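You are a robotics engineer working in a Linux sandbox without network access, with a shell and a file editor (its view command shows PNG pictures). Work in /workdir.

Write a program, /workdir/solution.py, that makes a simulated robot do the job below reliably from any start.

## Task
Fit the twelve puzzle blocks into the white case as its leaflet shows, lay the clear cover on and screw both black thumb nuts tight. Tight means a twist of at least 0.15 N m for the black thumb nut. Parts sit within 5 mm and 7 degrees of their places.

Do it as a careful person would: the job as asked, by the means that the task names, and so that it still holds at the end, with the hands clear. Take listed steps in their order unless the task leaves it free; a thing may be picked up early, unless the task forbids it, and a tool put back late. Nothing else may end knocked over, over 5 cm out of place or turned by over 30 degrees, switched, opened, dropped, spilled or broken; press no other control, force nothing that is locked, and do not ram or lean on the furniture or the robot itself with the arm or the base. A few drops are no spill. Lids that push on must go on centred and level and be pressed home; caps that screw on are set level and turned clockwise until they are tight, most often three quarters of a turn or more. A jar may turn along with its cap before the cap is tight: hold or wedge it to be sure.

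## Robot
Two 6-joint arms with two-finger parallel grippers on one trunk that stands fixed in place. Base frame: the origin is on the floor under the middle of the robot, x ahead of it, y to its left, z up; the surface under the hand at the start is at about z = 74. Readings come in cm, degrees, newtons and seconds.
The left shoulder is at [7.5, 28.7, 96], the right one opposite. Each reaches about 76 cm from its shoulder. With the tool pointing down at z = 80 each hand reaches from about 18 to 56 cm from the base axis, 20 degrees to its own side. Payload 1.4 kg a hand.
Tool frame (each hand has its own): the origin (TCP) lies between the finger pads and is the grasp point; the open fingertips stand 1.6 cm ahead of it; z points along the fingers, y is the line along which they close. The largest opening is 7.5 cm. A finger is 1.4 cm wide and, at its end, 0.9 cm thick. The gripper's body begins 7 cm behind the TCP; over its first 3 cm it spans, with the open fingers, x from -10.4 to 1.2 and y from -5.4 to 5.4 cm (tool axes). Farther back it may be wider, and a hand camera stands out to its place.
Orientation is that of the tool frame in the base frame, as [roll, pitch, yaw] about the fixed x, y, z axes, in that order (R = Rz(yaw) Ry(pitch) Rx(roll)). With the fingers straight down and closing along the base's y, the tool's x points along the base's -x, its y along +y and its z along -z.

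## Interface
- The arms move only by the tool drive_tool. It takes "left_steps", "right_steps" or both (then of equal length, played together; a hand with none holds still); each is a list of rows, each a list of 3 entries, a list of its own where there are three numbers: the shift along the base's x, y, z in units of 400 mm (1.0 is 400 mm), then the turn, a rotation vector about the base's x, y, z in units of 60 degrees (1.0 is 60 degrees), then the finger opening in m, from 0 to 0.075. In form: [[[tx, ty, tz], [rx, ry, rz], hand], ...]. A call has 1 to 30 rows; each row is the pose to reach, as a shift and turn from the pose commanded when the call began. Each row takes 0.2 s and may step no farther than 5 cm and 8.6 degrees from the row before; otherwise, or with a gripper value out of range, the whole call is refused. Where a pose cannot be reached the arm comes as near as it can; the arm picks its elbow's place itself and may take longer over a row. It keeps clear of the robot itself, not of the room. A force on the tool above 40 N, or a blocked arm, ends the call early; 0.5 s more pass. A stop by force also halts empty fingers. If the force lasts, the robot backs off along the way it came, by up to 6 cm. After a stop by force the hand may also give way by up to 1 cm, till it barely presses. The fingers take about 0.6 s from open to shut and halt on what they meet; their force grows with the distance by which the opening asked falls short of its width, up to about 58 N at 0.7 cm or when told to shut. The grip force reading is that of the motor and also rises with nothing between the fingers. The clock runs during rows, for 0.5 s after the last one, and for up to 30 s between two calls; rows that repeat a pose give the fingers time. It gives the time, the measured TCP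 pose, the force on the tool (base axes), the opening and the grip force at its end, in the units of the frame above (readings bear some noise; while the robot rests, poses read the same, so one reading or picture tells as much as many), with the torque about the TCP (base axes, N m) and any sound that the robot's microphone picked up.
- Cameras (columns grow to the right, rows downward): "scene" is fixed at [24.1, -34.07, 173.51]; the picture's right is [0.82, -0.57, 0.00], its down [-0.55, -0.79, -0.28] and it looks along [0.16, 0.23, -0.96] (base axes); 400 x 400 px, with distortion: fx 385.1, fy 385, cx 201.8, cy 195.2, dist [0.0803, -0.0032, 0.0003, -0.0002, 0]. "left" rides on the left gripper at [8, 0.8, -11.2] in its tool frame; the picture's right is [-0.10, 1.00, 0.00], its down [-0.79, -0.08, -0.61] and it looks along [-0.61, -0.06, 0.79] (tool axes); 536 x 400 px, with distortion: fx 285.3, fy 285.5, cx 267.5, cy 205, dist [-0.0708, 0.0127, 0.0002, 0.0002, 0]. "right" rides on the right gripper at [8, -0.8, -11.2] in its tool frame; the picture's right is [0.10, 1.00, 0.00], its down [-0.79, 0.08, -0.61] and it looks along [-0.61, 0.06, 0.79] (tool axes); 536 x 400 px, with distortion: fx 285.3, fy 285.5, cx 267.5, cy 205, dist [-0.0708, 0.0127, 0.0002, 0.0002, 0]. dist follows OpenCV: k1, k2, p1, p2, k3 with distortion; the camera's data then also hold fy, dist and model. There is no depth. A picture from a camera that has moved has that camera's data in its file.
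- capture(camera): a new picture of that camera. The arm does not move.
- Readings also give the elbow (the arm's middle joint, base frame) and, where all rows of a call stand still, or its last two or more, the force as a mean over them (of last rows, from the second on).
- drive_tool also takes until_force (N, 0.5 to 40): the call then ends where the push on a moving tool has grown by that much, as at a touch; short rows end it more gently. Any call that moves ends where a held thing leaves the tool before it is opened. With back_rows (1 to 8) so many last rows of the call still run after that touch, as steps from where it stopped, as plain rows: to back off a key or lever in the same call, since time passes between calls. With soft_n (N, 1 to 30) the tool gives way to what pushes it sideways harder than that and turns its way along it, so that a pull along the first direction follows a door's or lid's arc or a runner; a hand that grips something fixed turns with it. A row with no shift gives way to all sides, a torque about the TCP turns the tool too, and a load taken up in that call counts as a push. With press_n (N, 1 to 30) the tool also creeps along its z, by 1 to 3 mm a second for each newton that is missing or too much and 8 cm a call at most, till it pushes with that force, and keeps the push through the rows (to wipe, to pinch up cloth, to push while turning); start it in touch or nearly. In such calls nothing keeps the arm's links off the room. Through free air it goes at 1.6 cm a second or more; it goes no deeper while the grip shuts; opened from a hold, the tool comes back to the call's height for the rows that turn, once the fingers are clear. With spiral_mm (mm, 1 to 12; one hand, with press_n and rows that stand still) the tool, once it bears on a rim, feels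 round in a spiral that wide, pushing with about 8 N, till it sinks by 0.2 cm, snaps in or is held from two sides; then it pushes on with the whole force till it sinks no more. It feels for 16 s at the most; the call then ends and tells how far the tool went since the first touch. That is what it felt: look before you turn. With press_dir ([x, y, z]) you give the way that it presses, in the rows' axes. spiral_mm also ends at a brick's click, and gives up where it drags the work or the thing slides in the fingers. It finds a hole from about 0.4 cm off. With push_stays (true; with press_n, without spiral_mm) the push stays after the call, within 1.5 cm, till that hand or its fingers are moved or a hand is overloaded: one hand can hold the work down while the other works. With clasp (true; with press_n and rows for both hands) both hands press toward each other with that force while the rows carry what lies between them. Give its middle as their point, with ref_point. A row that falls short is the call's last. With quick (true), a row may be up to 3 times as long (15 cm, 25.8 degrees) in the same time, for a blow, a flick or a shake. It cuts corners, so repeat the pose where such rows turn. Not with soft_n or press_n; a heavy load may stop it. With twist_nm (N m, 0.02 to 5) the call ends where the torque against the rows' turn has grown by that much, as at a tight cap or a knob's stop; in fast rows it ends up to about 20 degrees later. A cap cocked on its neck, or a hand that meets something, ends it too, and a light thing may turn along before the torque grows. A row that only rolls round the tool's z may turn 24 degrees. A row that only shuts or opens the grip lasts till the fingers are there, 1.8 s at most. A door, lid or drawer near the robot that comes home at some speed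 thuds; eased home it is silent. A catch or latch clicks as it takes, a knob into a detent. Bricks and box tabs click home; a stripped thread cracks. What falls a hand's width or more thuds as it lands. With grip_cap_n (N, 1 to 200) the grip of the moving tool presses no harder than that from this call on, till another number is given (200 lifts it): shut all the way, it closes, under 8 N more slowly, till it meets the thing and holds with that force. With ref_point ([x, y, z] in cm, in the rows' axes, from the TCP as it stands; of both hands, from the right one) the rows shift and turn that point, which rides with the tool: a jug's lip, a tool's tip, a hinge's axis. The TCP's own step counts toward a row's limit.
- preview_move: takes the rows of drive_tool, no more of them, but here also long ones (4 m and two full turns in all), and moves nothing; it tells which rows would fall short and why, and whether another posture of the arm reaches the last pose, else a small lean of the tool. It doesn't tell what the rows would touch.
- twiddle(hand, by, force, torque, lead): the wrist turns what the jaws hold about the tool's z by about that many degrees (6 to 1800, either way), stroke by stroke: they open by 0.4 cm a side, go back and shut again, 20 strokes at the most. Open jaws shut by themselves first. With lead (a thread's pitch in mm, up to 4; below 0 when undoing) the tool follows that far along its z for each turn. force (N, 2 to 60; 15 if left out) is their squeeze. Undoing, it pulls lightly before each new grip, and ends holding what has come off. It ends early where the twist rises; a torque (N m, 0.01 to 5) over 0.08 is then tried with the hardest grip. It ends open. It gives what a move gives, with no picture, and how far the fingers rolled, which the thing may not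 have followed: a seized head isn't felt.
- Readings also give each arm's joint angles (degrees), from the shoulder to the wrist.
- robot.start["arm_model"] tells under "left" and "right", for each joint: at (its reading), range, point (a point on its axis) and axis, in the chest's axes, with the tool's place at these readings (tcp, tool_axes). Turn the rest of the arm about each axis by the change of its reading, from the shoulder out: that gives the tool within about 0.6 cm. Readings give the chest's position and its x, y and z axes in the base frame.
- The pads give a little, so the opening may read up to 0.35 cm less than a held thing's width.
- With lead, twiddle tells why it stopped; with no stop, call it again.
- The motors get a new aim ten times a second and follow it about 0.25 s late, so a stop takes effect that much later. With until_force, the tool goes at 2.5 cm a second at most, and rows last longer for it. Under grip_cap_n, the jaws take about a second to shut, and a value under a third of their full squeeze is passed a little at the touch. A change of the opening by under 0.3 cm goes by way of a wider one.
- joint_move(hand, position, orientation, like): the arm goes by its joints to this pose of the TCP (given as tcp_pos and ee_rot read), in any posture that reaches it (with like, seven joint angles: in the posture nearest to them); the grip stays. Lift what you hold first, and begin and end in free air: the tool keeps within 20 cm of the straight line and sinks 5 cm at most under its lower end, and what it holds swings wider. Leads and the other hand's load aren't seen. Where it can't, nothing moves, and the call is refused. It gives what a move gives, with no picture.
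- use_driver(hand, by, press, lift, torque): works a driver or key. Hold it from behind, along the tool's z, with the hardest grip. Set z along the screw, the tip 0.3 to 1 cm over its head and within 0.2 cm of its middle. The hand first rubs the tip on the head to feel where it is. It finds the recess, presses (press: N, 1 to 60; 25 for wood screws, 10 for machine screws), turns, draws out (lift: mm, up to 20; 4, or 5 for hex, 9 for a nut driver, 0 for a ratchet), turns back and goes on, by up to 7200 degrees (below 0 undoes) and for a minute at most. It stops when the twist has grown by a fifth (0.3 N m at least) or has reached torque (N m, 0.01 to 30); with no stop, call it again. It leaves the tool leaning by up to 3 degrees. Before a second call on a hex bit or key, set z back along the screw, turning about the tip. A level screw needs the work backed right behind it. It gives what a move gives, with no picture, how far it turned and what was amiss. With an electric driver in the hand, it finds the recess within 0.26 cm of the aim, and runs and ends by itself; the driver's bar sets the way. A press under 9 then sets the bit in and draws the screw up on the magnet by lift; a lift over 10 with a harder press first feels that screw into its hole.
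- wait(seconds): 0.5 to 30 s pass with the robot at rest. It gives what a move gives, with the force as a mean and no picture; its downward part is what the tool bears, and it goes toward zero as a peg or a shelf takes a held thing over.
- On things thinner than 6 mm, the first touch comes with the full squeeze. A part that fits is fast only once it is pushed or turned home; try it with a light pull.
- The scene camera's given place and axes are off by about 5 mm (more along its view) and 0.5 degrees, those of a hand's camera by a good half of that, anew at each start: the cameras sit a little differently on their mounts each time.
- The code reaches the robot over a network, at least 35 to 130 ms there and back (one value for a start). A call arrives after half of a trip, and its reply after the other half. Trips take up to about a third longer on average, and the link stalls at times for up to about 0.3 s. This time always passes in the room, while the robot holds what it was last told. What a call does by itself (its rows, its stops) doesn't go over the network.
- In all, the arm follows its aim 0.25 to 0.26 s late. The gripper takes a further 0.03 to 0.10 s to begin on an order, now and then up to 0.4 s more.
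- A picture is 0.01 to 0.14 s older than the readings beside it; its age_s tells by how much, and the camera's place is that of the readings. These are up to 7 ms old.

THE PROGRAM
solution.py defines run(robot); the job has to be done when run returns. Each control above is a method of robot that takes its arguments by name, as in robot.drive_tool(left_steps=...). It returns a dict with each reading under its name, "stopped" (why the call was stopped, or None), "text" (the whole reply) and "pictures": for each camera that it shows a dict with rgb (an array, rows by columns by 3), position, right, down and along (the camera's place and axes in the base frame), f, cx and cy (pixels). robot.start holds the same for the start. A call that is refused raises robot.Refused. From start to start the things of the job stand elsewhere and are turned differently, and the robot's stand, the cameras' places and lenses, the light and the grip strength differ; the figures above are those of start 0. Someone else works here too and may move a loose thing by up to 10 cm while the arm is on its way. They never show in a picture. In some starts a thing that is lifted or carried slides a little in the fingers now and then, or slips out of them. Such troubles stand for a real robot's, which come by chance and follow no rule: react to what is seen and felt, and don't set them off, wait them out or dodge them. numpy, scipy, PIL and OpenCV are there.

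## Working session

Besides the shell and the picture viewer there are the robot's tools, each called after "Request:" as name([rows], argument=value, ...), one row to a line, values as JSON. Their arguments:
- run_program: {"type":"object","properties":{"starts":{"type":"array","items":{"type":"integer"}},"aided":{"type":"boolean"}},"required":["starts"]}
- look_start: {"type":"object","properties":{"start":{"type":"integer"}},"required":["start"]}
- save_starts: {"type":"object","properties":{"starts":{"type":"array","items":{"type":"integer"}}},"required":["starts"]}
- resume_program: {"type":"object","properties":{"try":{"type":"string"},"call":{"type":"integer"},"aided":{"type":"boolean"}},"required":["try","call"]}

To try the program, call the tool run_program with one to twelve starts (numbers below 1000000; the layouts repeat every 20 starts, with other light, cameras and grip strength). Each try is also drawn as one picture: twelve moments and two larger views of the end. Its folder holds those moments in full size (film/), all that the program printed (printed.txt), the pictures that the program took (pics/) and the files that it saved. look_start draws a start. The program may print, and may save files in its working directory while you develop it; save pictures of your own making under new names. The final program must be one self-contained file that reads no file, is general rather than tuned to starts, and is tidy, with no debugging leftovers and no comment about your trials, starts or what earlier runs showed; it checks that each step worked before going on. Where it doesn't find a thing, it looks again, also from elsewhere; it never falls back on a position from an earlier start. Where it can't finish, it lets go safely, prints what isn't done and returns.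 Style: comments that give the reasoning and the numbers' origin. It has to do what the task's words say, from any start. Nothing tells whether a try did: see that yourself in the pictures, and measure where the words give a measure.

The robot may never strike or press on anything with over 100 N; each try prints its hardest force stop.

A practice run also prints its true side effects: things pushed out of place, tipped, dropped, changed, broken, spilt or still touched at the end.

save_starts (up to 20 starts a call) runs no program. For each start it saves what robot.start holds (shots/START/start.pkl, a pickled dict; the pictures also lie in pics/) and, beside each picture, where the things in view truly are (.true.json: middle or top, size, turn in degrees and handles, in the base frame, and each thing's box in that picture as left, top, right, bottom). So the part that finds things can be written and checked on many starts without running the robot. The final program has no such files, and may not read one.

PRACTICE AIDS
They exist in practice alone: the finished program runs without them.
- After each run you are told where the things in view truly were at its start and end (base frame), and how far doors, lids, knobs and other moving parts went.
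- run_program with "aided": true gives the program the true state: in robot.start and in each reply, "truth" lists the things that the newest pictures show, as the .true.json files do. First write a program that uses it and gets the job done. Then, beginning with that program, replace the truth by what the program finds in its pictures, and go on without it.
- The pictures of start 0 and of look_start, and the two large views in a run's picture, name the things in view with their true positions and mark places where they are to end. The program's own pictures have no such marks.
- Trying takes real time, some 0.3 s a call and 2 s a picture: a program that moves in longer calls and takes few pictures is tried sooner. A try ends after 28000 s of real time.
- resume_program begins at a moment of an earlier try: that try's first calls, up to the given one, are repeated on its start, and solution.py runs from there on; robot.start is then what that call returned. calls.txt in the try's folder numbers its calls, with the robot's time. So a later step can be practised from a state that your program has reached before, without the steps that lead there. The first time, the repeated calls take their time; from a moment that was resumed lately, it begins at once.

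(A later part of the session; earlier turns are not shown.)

View /workdir/v/a.png

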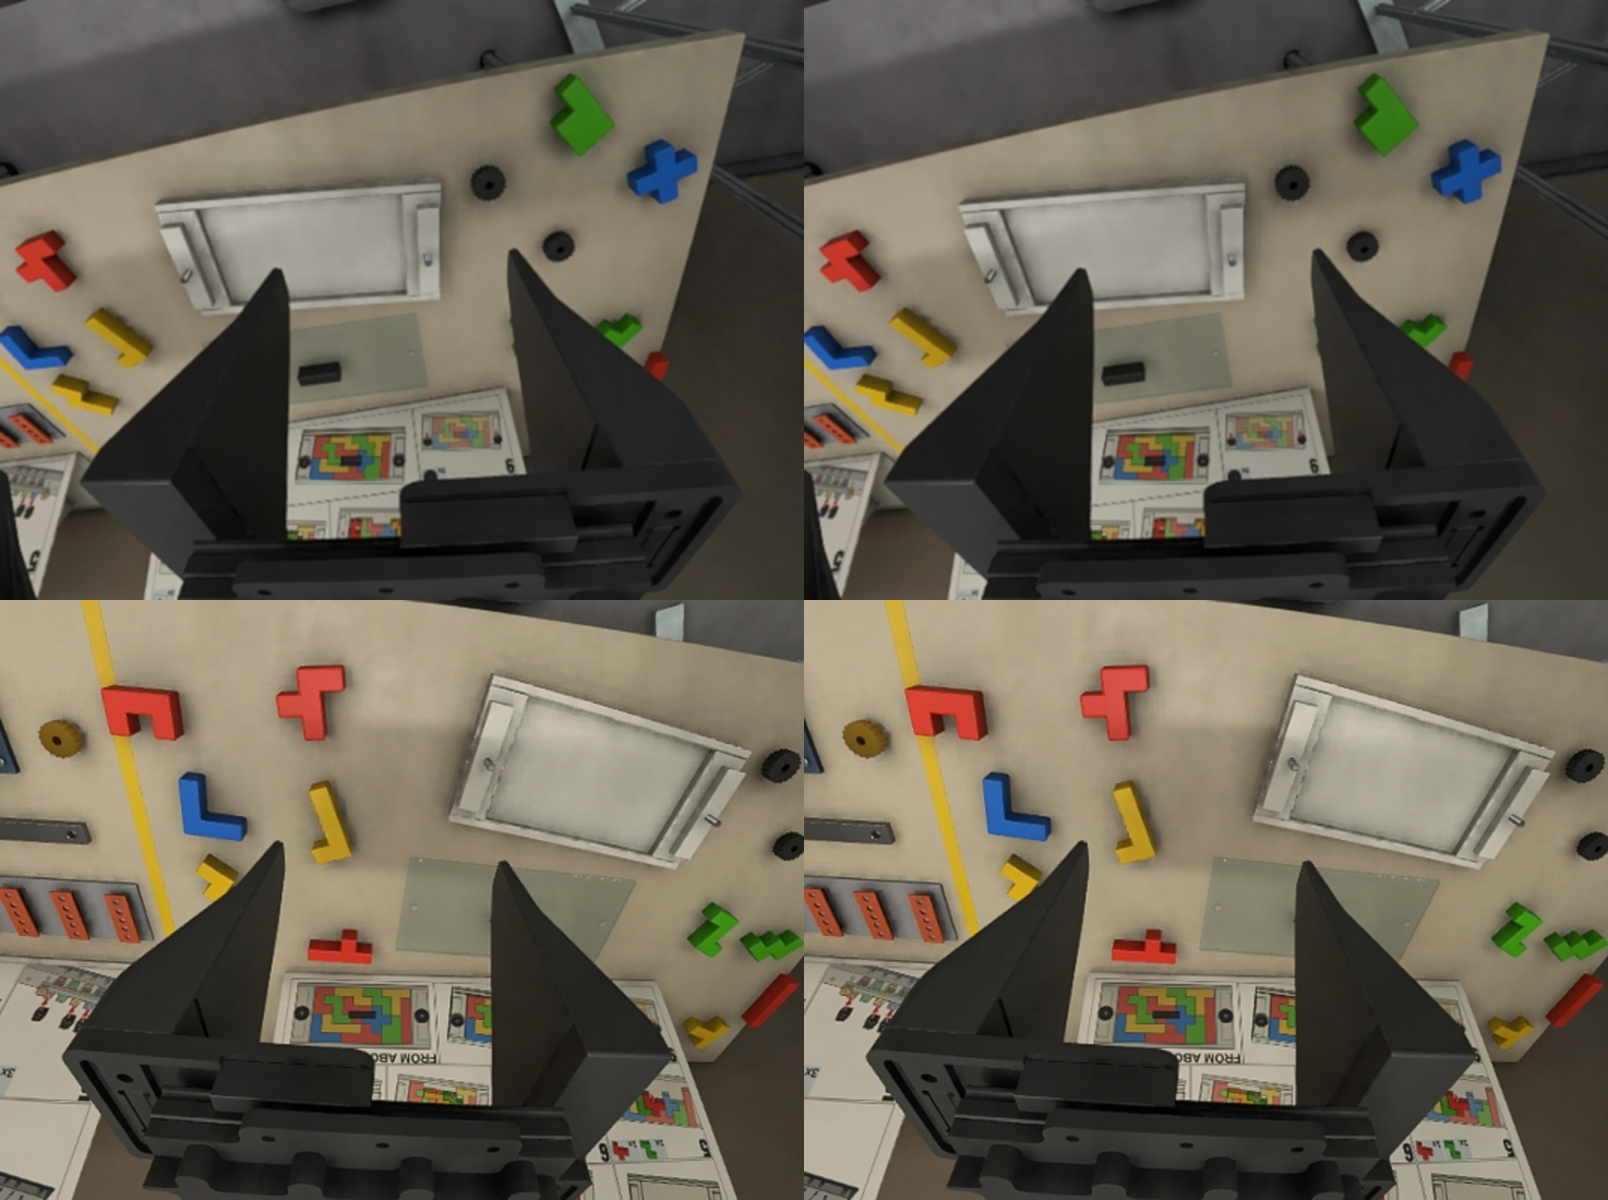

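```bash
cd /workdir && for s in 120 121 122 123 125 127 128 129 130 131 132 146; do echo -n "$s: "; ls -d runs/*_start$s | tr '\n' ' '; echo; done; cat mt.py; grep -n -iE "left the tool|thud|short|stopped" runs/033_start120/calls.txt | head -20; sed -n 1,12p runs/033_start120/calls.txt | cut -c1-220
```

```text
120: runs/033_start120 
121: runs/033_start121 
122: runs/033_start122 
123: runs/033_start123 
125: runs/033_start125 
127: runs/033_start127 runs/034_start127 
128: runs/033_start128 
129: runs/033_start129 
130: runs/033_start130 
131: runs/033_start131 
132: runs/033_start132 
146: runs/033_start146 
"""mt.py RUN_DIR FROM_S TO_S STEP COLS SCALE: montage of the program's own pictures by time"""
import sys,glob,os,json,cv2,numpy as np
d=sys.argv[1];a,b,step,cols=map(int,sys.argv[2:6]);sc=float(sys.argv[6])
calls=[l.split() for l in open(d+'/calls.txt')];caps=[(int(c[0]),float(c[1])) for c in calls if c[3]=='capture']
files=[f for f in sorted(glob.glob(d+'/pics/*.png'),key=lambda f:int(os.path.basename(f).split('_')[0])) if not os.path.basename(f).startswith('000')]
print(len(caps),len(files))
ims=[]
for (n,t),f in [x for x in zip(caps,files) if a<=x[0][1]<=b][::step]:
    im=cv2.resize(cv2.imread(f)[::-1,::-1],None,fx=sc,fy=sc,interpolation=cv2.INTER_AREA)
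    cv2.putText(im,'%s %.0fs'%(os.path.basename(f)[:5],t),(3,13),0,.45,(0,255,255),1);ims.append(im)
while len(ims)%cols: ims.append(ims[0]*0)
cv2.imwrite('v/a.png',np.vstack([np.hstack(ims[i:i+cols]) for i in range(0,len(ims),cols)]))
1 0.1 s capture
2 0.2 s capture
3 2.4 s drive_tool
4 4.8 s drive_tool
5 6.9 s drive_tool
6 7.0 s capture
7 9.5 s drive_tool
8 9.6 s capture
9 13.0 s drive_tool
10 13.1 s capture
11 15.8 s drive_tool
12 15.9 s capture
```

View /workdir/runs/033_start120/film.png

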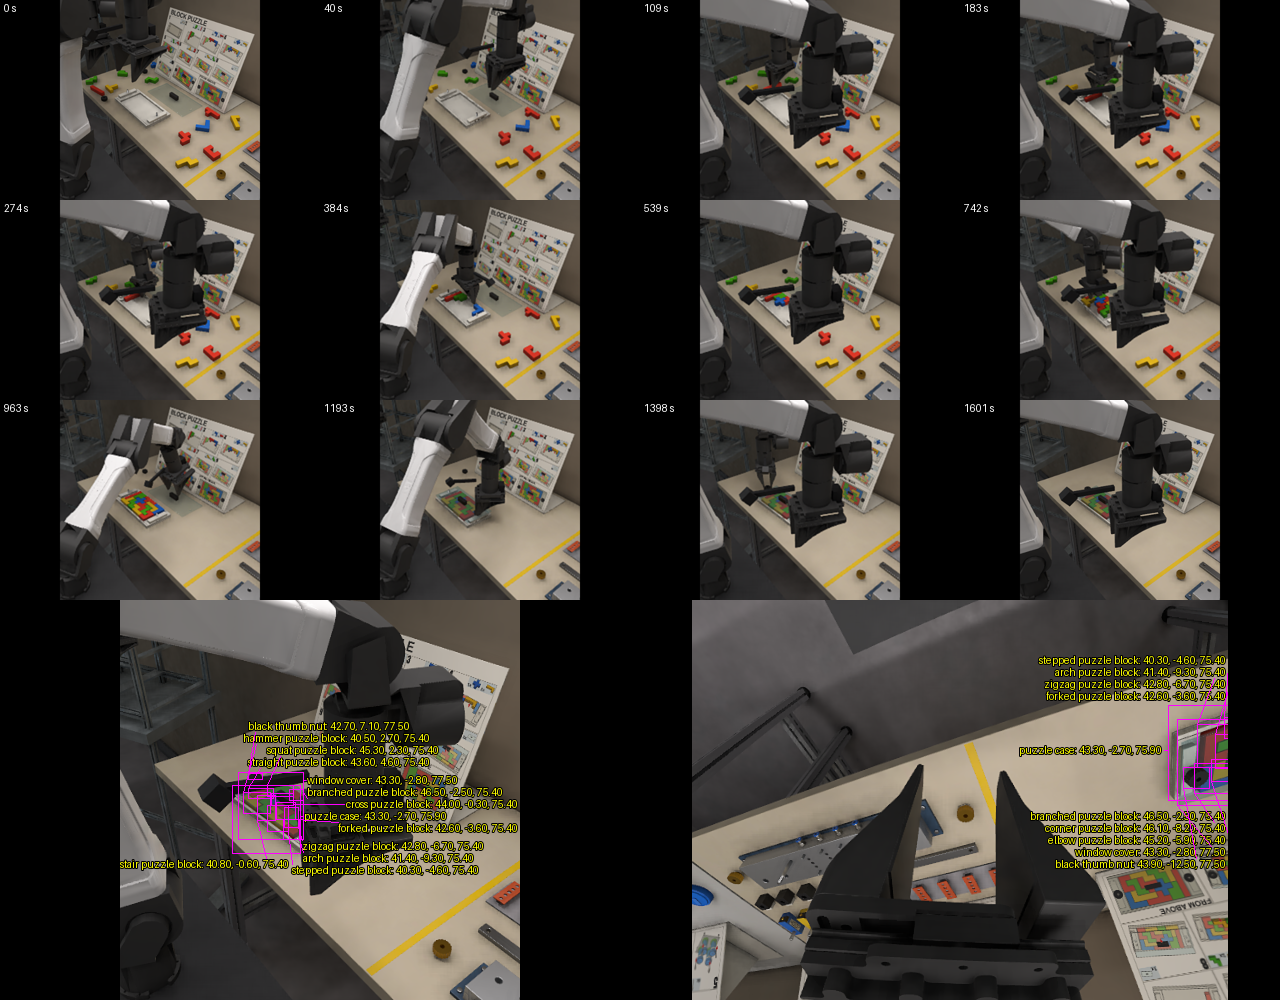

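```bash
cd /workdir && OMP_NUM_THREADS=1 python3 mt.py runs/033_start120 110 345 2 5 0.6
```

```text
265 265
```

View /workdir/v/a.png

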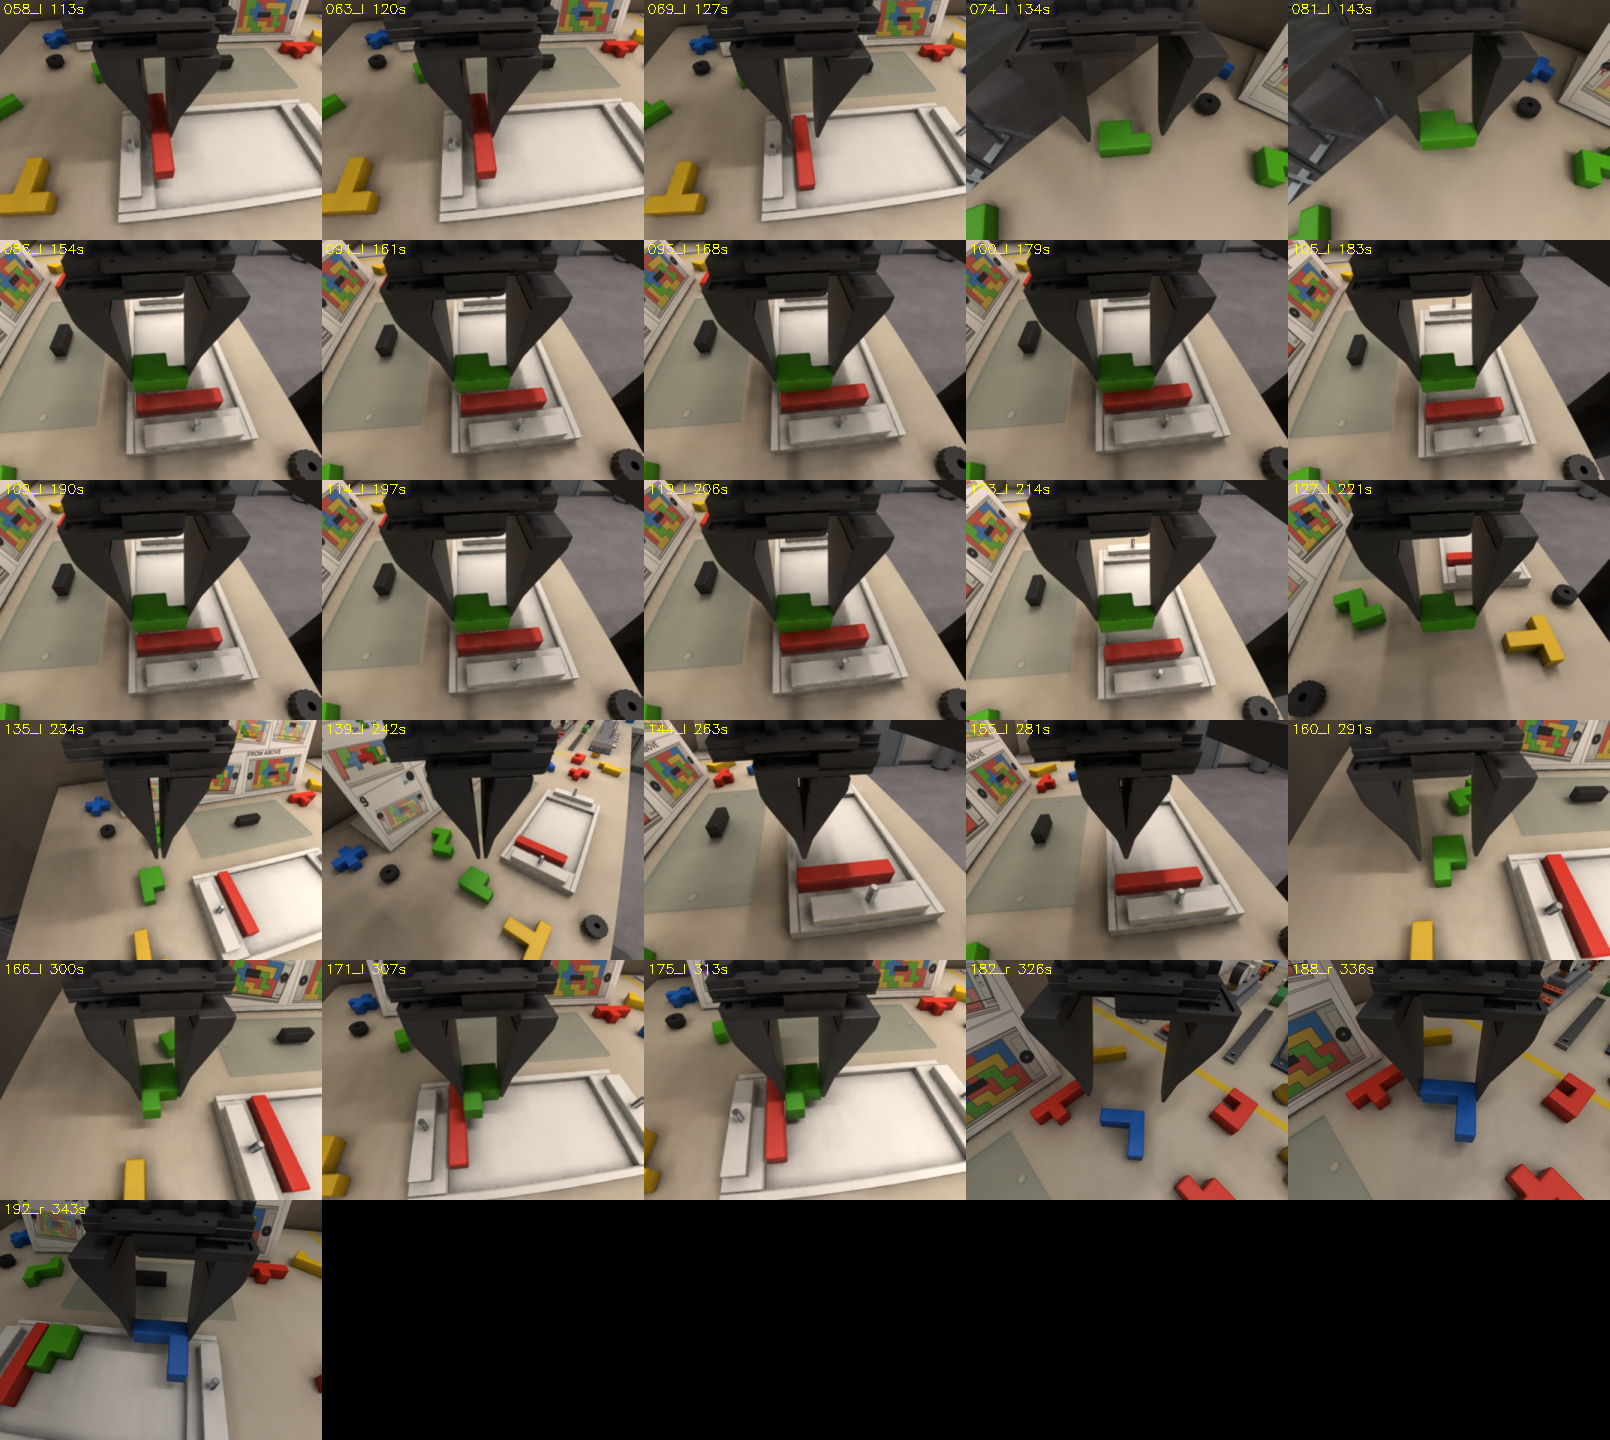

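Request:
run_program(starts=[133,134,136,137,138,139,144,155,140,151,143,148])

```text
start 133: the program ran to its end; ended at 1494 s after 740 calls; force stops 0; side effects: none; picture: runs/035_start133/film.png
truly, at the start (base frame, cm): puzzle case middle [41.5, 9.0, 75.9], turned -90.0 degrees; straight puzzle block middle [55.5, 41.6, 74.9], turned -101.0 degrees; squat puzzle block middle [38.5, 39.3, 74.9], turned 168.0 degrees; branched puzzle block middle [57.0, -6.0, 74.9], turned -82.0 degrees; corner puzzle block middle [70.7, -18.7, 74.9], turned 105.0 degrees; elbow puzzle block middle [63.1, -17.1, 74.9], turned 98.0 degrees; cross puzzle block middle [46.5, 36.9, 74.9], turned -42.0 degrees; forked puzzle block middle [53.8, -14.8, 74.9], turned 157.0 degrees; zigzag puzzle block middle [44.1, 26.3, 74.9], turned -69.0 degrees; arch puzzle block middle [46.3, -14.4, 74.9], turned 56.0 degrees; hammer puzzle block middle [52.0, 27.0, 74.9], turned 178.0 degrees; stair puzzle block middle [38.8, -9.6, 74.9], turned -116.0 degrees; stepped puzzle block middle [38.7, -22.4, 74.9], turned -179.0 degrees; window cover middle [56.5, 10.8, 75.1], turned -89.0 degrees; black thumb nut middle [37.9, 27.4, 74.7], turned 4.0 degrees; black thumb nut middle [67.5, 35.7, 74.7], turned -107.0 degrees
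truly, at the end (base frame, cm): puzzle case middle [41.1, 8.4, 75.9], turned -88.0 degrees; straight puzzle block middle [41.6, 15.7, 75.4], turned -89.0 degrees; squat puzzle block middle [43.3, 13.4, 75.4], turned -89.0 degrees; branched puzzle block middle [44.2, 8.5, 75.4], turned -89.0 degrees; corner puzzle block middle [43.6, 2.9, 75.4], turned -88.0 degrees; elbow puzzle block middle [42.8, 5.3, 75.4], turned -89.0 degrees; cross puzzle block middle [41.8, 10.8, 75.4], turned 1.0 degrees; forked puzzle block middle [40.4, 7.6, 75.4], turned -89.0 degrees; zigzag puzzle block middle [40.5, 4.5, 75.4], turned -88.0 degrees; arch puzzle block middle [38.9, 2.0, 75.4], turned -88.0 degrees; hammer puzzle block middle [38.6, 14.0, 75.4], turned -89.0 degrees; stair puzzle block middle [38.7, 10.7, 75.4], turned -88.0 degrees; stepped puzzle block middle [38.1, 6.7, 75.4], turned -88.0 degrees; window cover middle [41.1, 8.4, 77.5], turned 92.0 degrees; black thumb nut middle [41.5, -1.4, 77.5], turned 102.0 degrees; black thumb nut middle [40.8, 18.2, 77.5], turned -128.0 degrees

start 134: the program ran to its end; ended at 1307 s after 656 calls; force stops 0; side effects: none; picture: runs/035_start134/film.png
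truly, at the start (base frame, cm): puzzle case middle [37.2, 4.5, 75.9], turned -86.0 degrees; straight puzzle block middle [57.9, 33.2, 74.9], turned 120.0 degrees; squat puzzle block middle [42.4, 36.4, 74.9], turned 79.0 degrees; branched puzzle block middle [48.9, -11.0, 74.9], turned -20.0 degrees; corner puzzle block middle [31.0, -14.4, 74.9], turned 156.0 degrees; elbow puzzle block middle [53.9, -21.6, 74.9], turned -139.0 degrees; cross puzzle block middle [49.4, 31.5, 74.9], turned 13.0 degrees; forked puzzle block middle [62.2, -26.6, 74.9], turned -126.0 degrees; zigzag puzzle block middle [33.7, 29.2, 74.9], turned 45.0 degrees; arch puzzle block middle [43.6, -20.7, 74.9], turned 86.0 degrees; hammer puzzle block middle [47.3, 23.7, 74.9], turned 116.0 degrees; stair puzzle block middle [37.6, 20.8, 74.9], turned -136.0 degrees; stepped puzzle block middle [34.0, -27.3, 74.9], turned 26.0 degrees; window cover middle [52.6, 5.0, 75.1], turned -90.0 degrees; black thumb nut middle [30.8, 20.9, 74.7], turned 81.0 degrees; black thumb nut middle [55.4, 26.2, 74.7], turned 12.0 degrees
truly, at the end (base frame, cm): puzzle case middle [37.1, 4.6, 75.9], turned -85.0 degrees; straight puzzle block middle [37.2, 11.9, 75.4], turned 95.0 degrees; squat puzzle block middle [38.9, 9.7, 75.4], turned -85.0 degrees; branched puzzle block middle [40.2, 4.9, 75.4], turned -84.0 degrees; corner puzzle block middle [40.0, -0.9, 75.4], turned -85.0 degrees; elbow puzzle block middle [39.0, 1.5, 75.4], turned -85.0 degrees; cross puzzle block middle [37.6, 7.0, 75.4], turned 97.0 degrees; forked puzzle block middle [36.4, 3.7, 75.4], turned -84.0 degrees; zigzag puzzle block middle [36.7, 0.5, 75.4], turned 94.0 degrees; arch puzzle block middle [35.3, -2.1, 75.4],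 turned -85.0 degrees; hammer puzzle block middle [34.1, 10.0, 75.4], turned -85.0 degrees; stair puzzle block middle [34.5, 6.7, 75.4], turned -84.0 degrees; stepped puzzle block middle [34.1, 2.7, 75.4], turned -85.0 degrees; window cover middle [37.0, 4.5, 77.5], turned 95.0 degrees; black thumb nut middle [37.9, -5.2, 77.5], turned -1.0 degrees; black thumb nut middle [36.2, 14.3, 77.5], turned -7.0 degrees

start 136: the program ran to its end; ended at 1292 s after 450 calls; force stops 0; side effects: none; picture: runs/035_start136/film.png
truly, at the start (base frame, cm): puzzle case middle [40.0, 5.3, 75.9], turned -91.0 degrees; straight puzzle block middle [56.7, 35.5, 74.9], turned 75.0 degrees; squat puzzle block middle [34.7, 27.2, 74.9], turned -115.0 degrees; branched puzzle block middle [64.2, -24.0, 74.9], turned -75.0 degrees; corner puzzle block middle [53.1, -15.5, 74.9], turned 23.0 degrees; elbow puzzle block middle [54.2, -23.8, 74.9], turned -13.0 degrees; cross puzzle block middle [50.6, 21.8, 74.9], turned 140.0 degrees; forked puzzle block middle [44.0, -12.6, 74.9], turned 18.0 degrees; zigzag puzzle block middle [42.6, 27.3, 74.9], turned 97.0 degrees; arch puzzle block middle [35.8, -12.8, 74.9], turned 64.0 degrees; hammer puzzle block middle [53.1, 29.1, 74.9], turned 88.0 degrees; stair puzzle block middle [40.0, 20.5, 74.9], turned -90.0 degrees; stepped puzzle block middle [42.7, -24.6, 74.9], turned 148.0 degrees; window cover middle [55.6, 2.8, 75.1], turned -93.0 degrees; black thumb nut middle [70.6, 30.8, 74.7], turned 144.0 degrees; black thumb nut middle [39.5, 34.2, 74.7], turned 67.0 degrees
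truly, at the end (base frame, cm): puzzle case middle [40.0, 5.2, 75.9], turned -92.0 degrees; straight puzzle block middle [41.0, 12.5, 75.4], turned 88.0 degrees; squat puzzle block middle [42.6, 10.1, 75.4], turned -92.0 degrees; branched puzzle block middle [43.3, 5.2, 75.4], turned -92.0 degrees; corner puzzle block middle [42.3, -0.4, 75.4], turned -91.0 degrees; elbow puzzle block middle [41.7, 1.9, 75.4], turned -92.0 degrees; cross puzzle block middle [41.0, 7.8, 75.4], turned 88.0 degrees; forked puzzle block middle [39.2, 4.2, 75.4], turned -87.0 degrees; zigzag puzzle block middle [39.3, 1.1, 75.4], turned 93.0 degrees; arch puzzle block middle [35.8, -12.8, 74.9], turned 64.0 degrees; hammer puzzle block middle [53.1, 29.1, 74.9], turned 88.0 degrees; stair puzzle block middle [40.0, 20.5, 74.9], turned -90.0 degrees; stepped puzzle block middle [42.7, -24.6, 74.9], turned 148.0 degrees; window cover middle [55.6, 2.8, 75.1], turned -93.0 degrees; black thumb nut middle [70.6, 30.8, 74.7], turned 144.0 degrees; black thumb nut middle [39.5, 34.2, 74.7], turned 67.0 degrees
Held up, as the Z is out of reach.
Held up, as the Z is out of reach.
Held up, as the Z is out of reach.
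Held up, as the Z is out of reach.
Held up, as the Z is out of reach.
Held up, as the Z is out of reach.
Held up, as the Z is out of reach.
Held up, as the Z is out of reach.
Held up, as the Z is out of reach.
Held up, as the Z is out of reach.
Held up, as the Z is out of reach.
Held up, as the Z is out of reach.
Held up, as the Z is out of reach.
Held up, as the Z is out of reach.
Held up, as the Z is out of reach.
Giving up, as a step kept failing. Not done: fit the F; fit the T; fit the U; fit the N; fit the W; lay the cover on; screw the first nut tight; screw the second nut tight.

start 137: the program ran to its end; ended at 1419 s after 690 calls; force stops 0; side effects: none; picture: runs/035_start137/film.png
truly, at the start (base frame, cm): puzzle case middle [40.6, 6.6, 75.9], turned -88.0 degrees; straight puzzle block middle [37.0, 41.4, 74.9], turned 133.0 degrees; squat puzzle block middle [46.9, 24.2, 74.9], turned -171.0 degrees; branched puzzle block middle [68.9, -19.2, 74.9], turned -52.0 degrees; corner puzzle block middle [48.6, -17.2, 74.9], turned -141.0 degrees; elbow puzzle block middle [59.6, -18.1, 74.9], turned 165.0 degrees; cross puzzle block middle [67.4, 37.3, 74.9], turned 102.0 degrees; forked puzzle block middle [36.0, -12.1, 74.9], turned -175.0 degrees; zigzag puzzle block middle [37.4, 28.3, 74.9], turned 140.0 degrees; arch puzzle block middle [36.3, -19.7, 74.9], turned -165.0 degrees; hammer puzzle block middle [46.6, 33.8, 74.9], turned -73.0 degrees; stair puzzle block middle [57.4, 27.4, 74.9], turned 33.0 degrees; stepped puzzle block middle [53.4, -6.5, 74.9], turned 11.0 degrees; window cover middle [56.0, 9.2, 75.1], turned -90.0 degrees; black thumb nut middle [34.2, 21.4, 74.7], turned 36.0 degrees; black thumb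 nut middle [33.7, 34.8, 74.7], turned 75.0 degrees
truly, at the end (base frame, cm): puzzle case middle [40.5, 6.5, 75.9], turned -87.0 degrees; straight puzzle block middle [41.0, 13.8, 75.4], turned 93.0 degrees; squat puzzle block middle [42.6, 11.5, 75.4], turned -87.0 degrees; branched puzzle block middle [43.7, 6.7, 75.4], turned -87.0 degrees; corner puzzle block middle [43.2, 1.2, 75.4], turned -87.0 degrees; elbow puzzle block middle [42.3, 3.5, 75.4], turned -87.0 degrees; cross puzzle block middle [41.3, 8.9, 75.4], turned -87.0 degrees; forked puzzle block middle [39.8, 5.7, 75.4], turned -87.0 degrees; zigzag puzzle block middle [40.0, 2.5, 75.4], turned 93.0 degrees; arch puzzle block middle [38.5, 0.1, 75.4], turned -87.0 degrees; hammer puzzle block middle [37.9, 11.9, 75.4], turned -86.0 degrees; stair puzzle block middle [38.1, 8.8, 75.4], turned -86.0 degrees; stepped puzzle block middle [37.5, 4.8, 75.4], turned -87.0 degrees; window cover middle [40.6, 6.6, 77.5], turned 93.0 degrees; black thumb nut middle [40.0, 16.3, 77.5], turned 14.0 degrees; black thumb nut middle [41.1, -3.3, 77.5], turned 173.0 degrees
Held up, as the Z is not where it was.

start 138: the program ran to its end; ended at 1369 s after 677 calls; force stops 0; side effects: none; picture: runs/035_start138/film.png
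truly, at the start (base frame, cm): puzzle case middle [34.1, -0.5, 75.9], turned -94.0 degrees; straight puzzle block middle [40.7, 18.0, 74.9], turned 0.0 degrees; squat puzzle block middle [32.2, 15.8, 74.9], turned -136.0 degrees; branched puzzle block middle [56.1, -19.3, 74.9], turned 99.0 degrees; corner puzzle block middle [42.5, -31.2, 74.9], turned -19.0 degrees; elbow puzzle block middle [59.7, -29.1, 74.9], turned 132.0 degrees; cross puzzle block middle [39.1, 29.6, 74.9], turned -7.0 degrees; forked puzzle block middle [38.9, -19.8, 74.9], turned -70.0 degrees; zigzag puzzle block middle [49.6, 27.6, 74.9], turned -31.0 degrees; arch puzzle block middle [50.1, -24.8, 74.9], turned -166.0 degrees; hammer puzzle block middle [54.6, 16.1, 74.9], turned 72.0 degrees; stair puzzle block middle [27.7, 30.6, 74.9], turned 167.0 degrees; stepped puzzle block middle [47.2, -17.2, 74.9], turned 168.0 degrees; window cover middle [49.0, -0.8, 75.1], turned -91.0 degrees; black thumb nut middle [35.9, 23.7, 74.7], turned 158.0 degrees; black thumb nut middle [60.1, 28.9, 74.7], turned 46.0 degrees
truly, at the end (base frame, cm): puzzle case middle [33.8, -0.9, 75.9], turned -92.0 degrees; straight puzzle block middle [34.8, 6.3, 75.4], turned 88.0 degrees; squat puzzle block middle [36.4, 3.9, 75.4], turned -92.0 degrees; branched puzzle block middle [37.0, -1.1, 75.4], turned -92.0 degrees; corner puzzle block middle [36.0, -6.6, 75.4], turned -91.0 degrees; elbow puzzle block middle [35.4, -4.2, 75.4], turned -92.0 degrees; cross puzzle block middle [34.7, 1.4, 75.4], turned 88.0 degrees; forked puzzle block middle [33.1, -1.7, 75.4], turned -92.0 degrees; zigzag puzzle block middle [33.0, -4.9, 75.4], turned -93.0 degrees; arch puzzle block middle [31.2, -7.2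, 75.4], turned -91.0 degrees; hammer puzzle block middle [31.6, 4.8, 75.4], turned -91.0 degrees; stair puzzle block middle [31.6, 1.5, 75.4], turned -92.0 degrees; stepped puzzle block middle [30.7, -2.5, 75.4], turned -92.0 degrees; window cover middle [33.7, -1.0, 77.5], turned -92.0 degrees; black thumb nut middle [33.5, -10.7, 77.5], turned -107.0 degrees; black thumb nut middle [34.2, 8.9, 77.5], turned 140.0 degrees
Held up, as the V is not where it was.

start 139: the program ran to its end; ended at 1442 s after 714 calls; force stops 0; side effects: none; picture: runs/035_start139/film.png
truly, at the start (base frame, cm): puzzle case middle [39.9, -11.1, 75.9], turned -87.0 degrees; straight puzzle block middle [69.2, 16.7, 74.9], turned 31.0 degrees; squat puzzle block middle [44.3, 13.7, 74.9], turned 132.0 degrees; branched puzzle block middle [57.6, -31.0, 74.9], turned 101.0 degrees; corner puzzle block middle [58.1, -41.6, 74.9], turned -83.0 degrees; elbow puzzle block middle [36.8, -44.4, 74.9], turned -95.0 degrees; cross puzzle block middle [51.3, 13.8, 74.9], turned 173.0 degrees; forked puzzle block middle [40.4, -30.6, 74.9], turned 84.0 degrees; zigzag puzzle block middle [46.5, 5.1, 74.9], turned -7.0 degrees; arch puzzle block middle [48.6, -41.6, 74.9], turned -66.0 degrees; hammer puzzle block middle [34.1, 15.4, 74.9], turned -96.0 degrees; stair puzzle block middle [37.4, 5.6, 74.9], turned -75.0 degrees; stepped puzzle block middle [48.9, -29.4, 74.9], turned 87.0 degrees; window cover middle [56.3, -11.1, 75.1], turned 91.0 degrees; black thumb nut middle [59.0, 5.3, 74.7], turned -37.0 degrees; black thumb nut middle [53.7, 6.9, 74.7], turned -25.0 degrees
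truly, at the end (base frame, cm): puzzle case middle [39.5, -11.5, 75.9], turned -85.0 degrees; straight puzzle block middle [39.6, -4.3, 75.4], turned 95.0 degrees; squat puzzle block middle [41.3, -6.5, 75.4], turned -86.0 degrees; branched puzzle block middle [42.6, -11.4, 75.4], turned -86.0 degrees; corner puzzle block middle [42.2, -16.9, 75.4], turned -86.0 degrees; elbow puzzle block middle [41.3, -14.6, 75.4], turned -86.0 degrees; cross puzzle block middle [39.9, -9.1, 75.4], turned -85.0 degrees; forked puzzle block middle [38.7, -12.3, 75.4], turned -85.0 degrees; zigzag puzzle block middle [39.0, -15.5, 75.4], turned 94.0 degrees; arch puzzle block middle [37.6, -18.0, 75.4], turned -85.0 degrees; hammer puzzle block middle [36.6, -6.2, 75.4], turned -85.0 degrees; stair puzzle block middle [36.8, -9.4, 75.4], turned -85.0 degrees; stepped puzzle block middle [36.4, -13.4, 75.4], turned -85.0 degrees; window cover middle [39.4, -11.5, 77.5], turned -85.0 degrees; black thumb nut middle [38.7, -1.7, 77.5], turned -26.0 degrees; black thumb nut middle [40.3, -21.3, 77.5], turned 72.0 degrees

start 144: the program ran to its end; ended at 1446 s after 693 calls; force stops 0; side effects: none; picture: runs/035_start144/film.png
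truly, at the start (base frame, cm): puzzle case middle [41.6, -6.9, 75.9], turned -88.0 degrees; straight puzzle block middle [71.9, 21.2, 74.9], turned -100.0 degrees; squat puzzle block middle [36.9, 26.7, 74.9], turned 145.0 degrees; branched puzzle block middle [60.6, -21.9, 74.9], turned -81.0 degrees; corner puzzle block middle [52.7, -35.3, 74.9], turned -50.0 degrees; elbow puzzle block middle [61.1, -35.2, 74.9], turned -171.0 degrees; cross puzzle block middle [45.8, 15.8, 74.9], turned -4.0 degrees; forked puzzle block middle [39.7, -25.3, 74.9], turned 155.0 degrees; zigzag puzzle block middle [53.2, 15.3, 74.9], turned -120.0 degrees; arch puzzle block middle [43.2, -34.4, 74.9], turned 48.0 degrees; hammer puzzle block middle [44.0, 25.6, 74.9], turned 97.0 degrees; stair puzzle block middle [38.6, 10.2, 74.9], turned 102.0 degrees; stepped puzzle block middle [52.2, -24.1, 74.9], turned 105.0 degrees; window cover middle [55.2, -5.2, 75.1], turned -92.0 degrees; black thumb nut middle [64.1, 26.4, 74.7], turned 62.0 degrees; black thumb nut middle [60.6, 20.9, 74.7], turned -122.0 degrees
truly, at the end (base frame, cm): puzzle case middle [41.5, -7.2, 75.9], turned -89.0 degrees; straight puzzle block middle [42.2, 0.0, 75.4], turned -90.0 degrees; squat puzzle block middle [43.8, -2.4, 75.4], turned -90.0 degrees; branched puzzle block middle [44.6, -7.2, 75.4], turned -90.0 degrees; corner puzzle block middle [43.9, -12.8, 75.4], turned -89.0 degrees; elbow puzzle block middle [43.0, -10.5, 75.4], turned -89.0 degrees; cross puzzle block middle [42.2, -4.9, 75.4], turned 91.0 degrees; forked puzzle block middle [40.6, -8.0, 75.4], turned -89.0 degrees; zigzag puzzle block middle [40.6, -11.2, 75.4], turned -89.0 degrees; arch puzzle block middle [39.1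, -13.6, 75.4], turned -89.0 degrees; hammer puzzle block middle [39.0, -1.6, 75.4], turned -88.0 degrees; stair puzzle block middle [39.0, -4.8, 75.4], turned -89.0 degrees; stepped puzzle block middle [38.3, -8.8, 75.4], turned -89.0 degrees; window cover middle [41.4, -7.3, 77.5], turned -89.0 degrees; black thumb nut middle [41.4, 2.6, 77.5], turned -141.0 degrees; black thumb nut middle [41.6, -17.0, 77.5], turned -53.0 degrees

start 155: the program ran to its end; ended at 1638 s after 781 calls; force stops 0; side effects: none; picture: runs/035_start155/film.png
truly, at the start (base frame, cm): puzzle case middle [42.9, 4.6, 75.9], turned -85.0 degrees; straight puzzle block middle [72.5, 31.1, 74.9], turned -21.0 degrees; squat puzzle block middle [37.8, 37.0, 74.9], turned -111.0 degrees; branched puzzle block middle [53.8, -17.8, 74.9], turned 25.0 degrees; corner puzzle block middle [36.8, -20.9, 74.9], turned -178.0 degrees; elbow puzzle block middle [67.4, -26.1, 74.9], turned 87.0 degrees; cross puzzle block middle [41.0, 28.5, 74.9], turned -153.0 degrees; forked puzzle block middle [37.5, -11.0, 74.9], turned 84.0 degrees; zigzag puzzle block middle [51.3, 35.4, 74.9], turned 119.0 degrees; arch puzzle block middle [44.4, -15.5, 74.9], turned -85.0 degrees; hammer puzzle block middle [59.5, 33.0, 74.9], turned 67.0 degrees; stair puzzle block middle [49.5, 22.8, 74.9], turned -79.0 degrees; stepped puzzle block middle [44.9, -26.4, 74.9], turned 41.0 degrees; window cover middle [57.6, 3.1, 75.1], turned -90.0 degrees; black thumb nut middle [32.1, 4.3, 74.7], turned 138.0 degrees; black thumb nut middle [34.6, 21.1, 74.7], turned 55.0 degrees
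truly, at the end (base frame, cm): puzzle case middle [42.4, 4.4, 75.9], turned -86.0 degrees; straight puzzle block middle [42.5, 11.7, 75.4], turned -86.0 degrees; squat puzzle block middle [44.3, 9.3, 75.4], turned -87.0 degrees; branched puzzle block middle [45.4, 4.6, 75.4], turned -85.0 degrees; corner puzzle block middle [45.1, -1.1, 75.4], turned -85.0 degrees; elbow puzzle block middle [44.1, 1.2, 75.4], turned -86.0 degrees; cross puzzle block middle [42.9, 6.8, 75.4], turned 95.0 degrees; forked puzzle block middle [41.6, 3.4, 75.4], turned -86.0 degrees; zigzag puzzle block middle [41.8, 0.2, 75.4], turned 94.0 degrees; arch puzzle block middle [40.4, -2.3, 75.4], turned -85.0 degrees; hammer puzzle block middle [39.5, 9.8, 75.4], turned -85.0 degrees; stair puzzle block middle [39.8, 6.5, 75.4], turned -85.0 degrees; stepped puzzle block middle [39.3, 2.4, 75.4], turned -86.0 degrees; window cover middle [42.3, 4.2, 77.5], turned 94.0 degrees; black thumb nut middle [43.1, -5.4, 77.5], turned 116.0 degrees; black thumb nut middle [41.7, 14.1, 77.5], turned 35.0 degrees
Held up, as the fingers did not get down round the L.

start 140: the program ran to its end; ended at 1335 s after 655 calls; force stops 0; side effects: none; picture: runs/035_start140/film.png
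truly, at the start (base frame, cm): puzzle case middle [42.4, -3.0, 75.9], turned -90.0 degrees; straight puzzle block middle [34.3, 18.0, 74.9], turned -169.0 degrees; squat puzzle block middle [50.6, 23.9, 74.9], turned 44.0 degrees; branched puzzle block middle [60.0, -23.0, 74.9], turned -90.0 degrees; corner puzzle block middle [52.9, -25.6, 74.9], turned -140.0 degrees; elbow puzzle block middle [63.6, -32.2, 74.9], turned 55.0 degrees; cross puzzle block middle [67.7, 21.1, 74.9], turned -7.0 degrees; forked puzzle block middle [43.6, -26.0, 74.9], turned -97.0 degrees; zigzag puzzle block middle [57.5, 10.5, 74.9], turned 19.0 degrees; arch puzzle block middle [45.6, -36.4, 74.9], turned 175.0 degrees; hammer puzzle block middle [40.4, 16.0, 74.9], turned -91.0 degrees; stair puzzle block middle [36.2, 27.3, 74.9], turned 60.0 degrees; stepped puzzle block middle [36.7, -34.7, 74.9], turned 168.0 degrees; window cover middle [56.5, -6.0, 75.1], turned -90.0 degrees; black thumb nut middle [33.6, 10.8, 74.7], turned 175.0 degrees; black thumb nut middle [59.9, 19.2, 74.7], turned -135.0 degrees
truly, at the end (base frame, cm): puzzle case middle [42.6, -3.5, 75.9], turned -91.0 degrees; straight puzzle block middle [43.6, 3.7, 75.4], turned -92.0 degrees; squat puzzle block middle [45.1, 1.3, 75.4], turned -92.0 degrees; branched puzzle block middle [45.8, -3.7, 75.4], turned -92.0 degrees; corner puzzle block middle [44.9, -9.2, 75.4], turned -91.0 degrees; elbow puzzle block middle [44.2, -6.9, 75.4], turned -91.0 degrees; cross puzzle block middle [43.5, -1.1, 75.4], turned 179.0 degrees; forked puzzle block middle [41.8, -4.3, 75.4], turned -91.0 degrees; zigzag puzzle block middle [41.7, -7.5, 75.4], turned 88.0 degrees; arch puzzle block middle [40.1, -9.8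, 75.4], turned -91.0 degrees; hammer puzzle block middle [40.4, 2.2, 75.4], turned -91.0 degrees; stair puzzle block middle [40.3, -1.1, 75.4], turned -91.0 degrees; stepped puzzle block middle [39.5, -5.0, 75.4], turned -92.0 degrees; window cover middle [42.5, -3.6, 77.5], turned -91.0 degrees; black thumb nut middle [42.4, -13.3, 77.5], turned 148.0 degrees; black thumb nut middle [42.8, 6.3, 77.5], turned -42.0 degrees

start 151: the program ran to its end; ended at 1354 s after 674 calls; force stops 0; side effects: none; picture: runs/035_start151/film.png
truly, at the start (base frame, cm): puzzle case middle [38.6, -0.8, 75.9], turned -89.0 degrees; straight puzzle block middle [69.7, 30.4, 74.9], turned -46.0 degrees; squat puzzle block middle [53.4, 16.7, 74.9], turned -3.0 degrees; branched puzzle block middle [55.2, -20.6, 74.9], turned 121.0 degrees; corner puzzle block middle [44.4, -30.9, 74.9], turned 16.0 degrees; elbow puzzle block middle [75.2, -25.5, 74.9], turned -92.0 degrees; cross puzzle block middle [36.5, 22.1, 74.9], turned -55.0 degrees; forked puzzle block middle [39.8, -17.2, 74.9], turned -178.0 degrees; zigzag puzzle block middle [45.8, 17.2, 74.9], turned 99.0 degrees; arch puzzle block middle [36.9, -24.1, 74.9], turned 97.0 degrees; hammer puzzle block middle [47.0, 24.7, 74.9], turned -100.0 degrees; stair puzzle block middle [36.9, 31.8, 74.9], turned -157.0 degrees; stepped puzzle block middle [47.0, -18.1, 74.9], turned 61.0 degrees; window cover middle [53.6, 0.5, 75.1], turned -82.0 degrees; black thumb nut middle [56.6, 26.1, 74.7], turned -98.0 degrees; black thumb nut middle [43.9, 33.5, 74.7], turned 135.0 degrees
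truly, at the end (base frame, cm): puzzle case middle [38.4, -1.1, 75.9], turned -88.0 degrees; straight puzzle block middle [39.0, 6.1, 75.4], turned -88.0 degrees; squat puzzle block middle [40.6, 3.8, 75.4], turned -88.0 degrees; branched puzzle block middle [41.5, -1.1, 75.4], turned -88.0 degrees; corner puzzle block middle [40.8, -6.7, 75.4], turned -88.0 degrees; elbow puzzle block middle [40.0, -4.3, 75.4], turned -89.0 degrees; cross puzzle block middle [39.1, 1.3, 75.4], turned 2.0 degrees; forked puzzle block middle [37.6, -1.9, 75.4], turned -88.0 degrees; zigzag puzzle block middle [37.7, -5.1, 75.4], turned 91.0 degrees; arch puzzle block middle [36.1, -7.6, 75.4], turned -88.0 degrees; hammer puzzle block middle [35.8, 4.4, 75.4], turned -88.0 degrees; stair puzzle block middle [36.0, 1.2, 75.4], turned -88.0 degrees; stepped puzzle block middle [35.3, -2.9, 75.4], turned -88.0 degrees; window cover middle [38.3, -1.3, 77.5], turned -88.0 degrees; black thumb nut middle [38.1, 8.7, 77.5], turned -121.0 degrees; black thumb nut middle [38.7, -10.9, 77.5], turned -97.0 degrees
Held up, as the I is not where it was.

start 143: the program ran to its end; ended at 1481 s after 728 calls; force stops 0; side effects: none; picture: runs/035_start143/film.png
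truly, at the start (base frame, cm): puzzle case middle [40.0, 3.8, 75.9], turned -88.0 degrees; straight puzzle block middle [70.4, 32.3, 74.9], turned 61.0 degrees; squat puzzle block middle [33.7, 19.7, 74.9], turned -4.0 degrees; branched puzzle block middle [46.4, -26.7, 74.9], turned -122.0 degrees; corner puzzle block middle [31.4, -18.2, 74.9], turned -34.0 degrees; elbow puzzle block middle [68.7, -24.6, 74.9], turned -81.0 degrees; cross puzzle block middle [49.2, 33.9, 74.9], turned -103.0 degrees; forked puzzle block middle [40.1, -12.3, 74.9], turned -178.0 degrees; zigzag puzzle block middle [49.4, 22.3, 74.9], turned -42.0 degrees; arch puzzle block middle [39.3, -19.1, 74.9], turned 174.0 degrees; hammer puzzle block middle [58.0, 30.9, 74.9], turned 100.0 degrees; stair puzzle block middle [39.8, 23.9, 74.9], turned -84.0 degrees; stepped puzzle block middle [48.7, -17.4, 74.9], turned -96.0 degrees; window cover middle [54.5, 0.1, 75.1], turned -81.0 degrees; black thumb nut middle [39.7, 30.9, 74.7], turned -13.0 degrees; black thumb nut middle [41.0, 36.6, 74.7], turned 120.0 degrees
truly, at the end (base frame, cm): puzzle case middle [39.7, 3.6, 75.9], turned -89.0 degrees; straight puzzle block middle [40.2, 10.9, 75.4], turned 91.0 degrees; squat puzzle block middle [41.9, 8.5, 75.4], turned -88.0 degrees; branched puzzle block middle [42.9, 3.6, 75.4], turned -89.0 degrees; elbow puzzle block middle [41.4, 0.4, 75.4], turned -89.0 degrees; cross puzzle block middle [40.4, 5.9, 75.4], turned -87.0 degrees; forked puzzle block middle [39.0, 2.7, 75.4], turned -87.0 degrees; hammer puzzle block middle [37.1, 9.2, 75.4], turned -88.0 degrees; stair puzzle block middle [37.3, 6.0, 75.4], turned -87.0 degrees; window cover middle [39.6, 3.6, 77.5],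 turned -89.0 degrees; black thumb nut middle [39.5, 13.4, 77.5], turned 98.0 degrees; brass thumb nut middle [41.5, -33.5, 74.7], turned 0.0 degrees; clamp bar middle [49.6, -44.0, 74.4], turned -90.0 degrees; blanking block middle [49.6, -60.5, 75.2], turned 0.0 degrees; valve gasket middle [58.0, -38.0, 75.3], turned -90.0 degrees; valve gasket middle [58.0, -33.0, 75.3], turned -90.0 degrees
Held up, as the I is not where it was.
Held up, as the left hand could not be lined up.

start 148: the program ran to its end; ended at 1452 s after 706 calls; force stops 0; side effects: none; picture: runs/035_start148/film.png
truly, at the start (base frame, cm): puzzle case middle [37.6, 9.6, 75.9], turned -83.0 degrees; straight puzzle block middle [68.0, 37.1, 74.9], turned 44.0 degrees; squat puzzle block middle [45.6, 30.7, 74.9], turned 89.0 degrees; branched puzzle block middle [44.5, -24.3, 74.9], turned 83.0 degrees; corner puzzle block middle [31.3, -8.5, 74.9], turned 109.0 degrees; elbow puzzle block middle [52.0, -15.2, 74.9], turned 3.0 degrees; cross puzzle block middle [40.0, 41.8, 74.9], turned -174.0 degrees; forked puzzle block middle [44.4, -8.5, 74.9], turned 2.0 degrees; zigzag puzzle block middle [31.7, 38.9, 74.9], turned -18.0 degrees; arch puzzle block middle [36.8, -22.3, 74.9], turned -155.0 degrees; hammer puzzle block middle [48.3, 37.0, 74.9], turned 158.0 degrees; stair puzzle block middle [31.0, 29.2, 74.9], turned -85.0 degrees; stepped puzzle block middle [52.5, -8.1, 74.9], turned 95.0 degrees; window cover middle [51.5, 9.0, 75.1], turned -90.0 degrees; black thumb nut middle [57.3, 35.1, 74.7], turned 4.0 degrees; black thumb nut middle [27.8, 15.2, 74.7], turned -14.0 degrees
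truly, at the end (base frame, cm): puzzle case middle [37.8, 9.5, 75.9], turned -82.0 degrees; straight puzzle block middle [37.6, 16.8, 75.4], turned 98.0 degrees; squat puzzle block middle [39.5, 14.7, 75.4], turned -83.0 degrees; branched puzzle block middle [41.0, 10.0, 75.4], turned -82.0 degrees; elbow puzzle block middle [39.9, 6.5, 75.4], turned -83.0 degrees; cross puzzle block middle [38.3, 12.1, 75.4], turned -171.0 degrees; forked puzzle block middle [37.3, 8.6, 75.4], turned -81.0 degrees; hammer puzzle block middle [34.6, 14.8, 75.4], turned -82.0 degrees; stair puzzle block middle [35.1, 11.5, 75.4], turned -80.0 degrees; stepped puzzle block middle [35.0, 7.4, 75.4], turned -83.0 degrees; window cover middle [37.9, 9.6, 77.5], turned -82.0 degrees; black thumb nut middle [36.4, 19.2, 77.5], turned 105.0 degrees; black thumb nut middle [39.1, -0.2, 77.5], turned -31.0 degrees; brass thumb nut middle [36.5, -28.5, 74.7], turned 0.0 degrees; clamp bar middle [44.6, -39.0, 74.4], turned -90.0 degrees; blanking block middle [44.6, -55.5, 75.2], turned 0.0 degrees
```

```bash
cd /workdir; OMP_NUM_THREADS=1 python3 mt.py runs/035_start136 380 640 2 5 0.6; tail -5 runs/035_start136/calls.txt; grep -n "out of reach" solution.py
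```

```text
192 192
446 1253.0 s capture
447 1258.3 s drive_tool
448 1258.4 s capture
449 1286.4 s capture
450 1292.3 s drive_tool
1355:            if reply['stopped'] or 'out of reach' in reply['text']:
1632:    """What speaks against working at a tool pose and above it; infinite if it is out of reach."""
2097:        raise Trouble('the %s is out of reach' % wanted.name)
```

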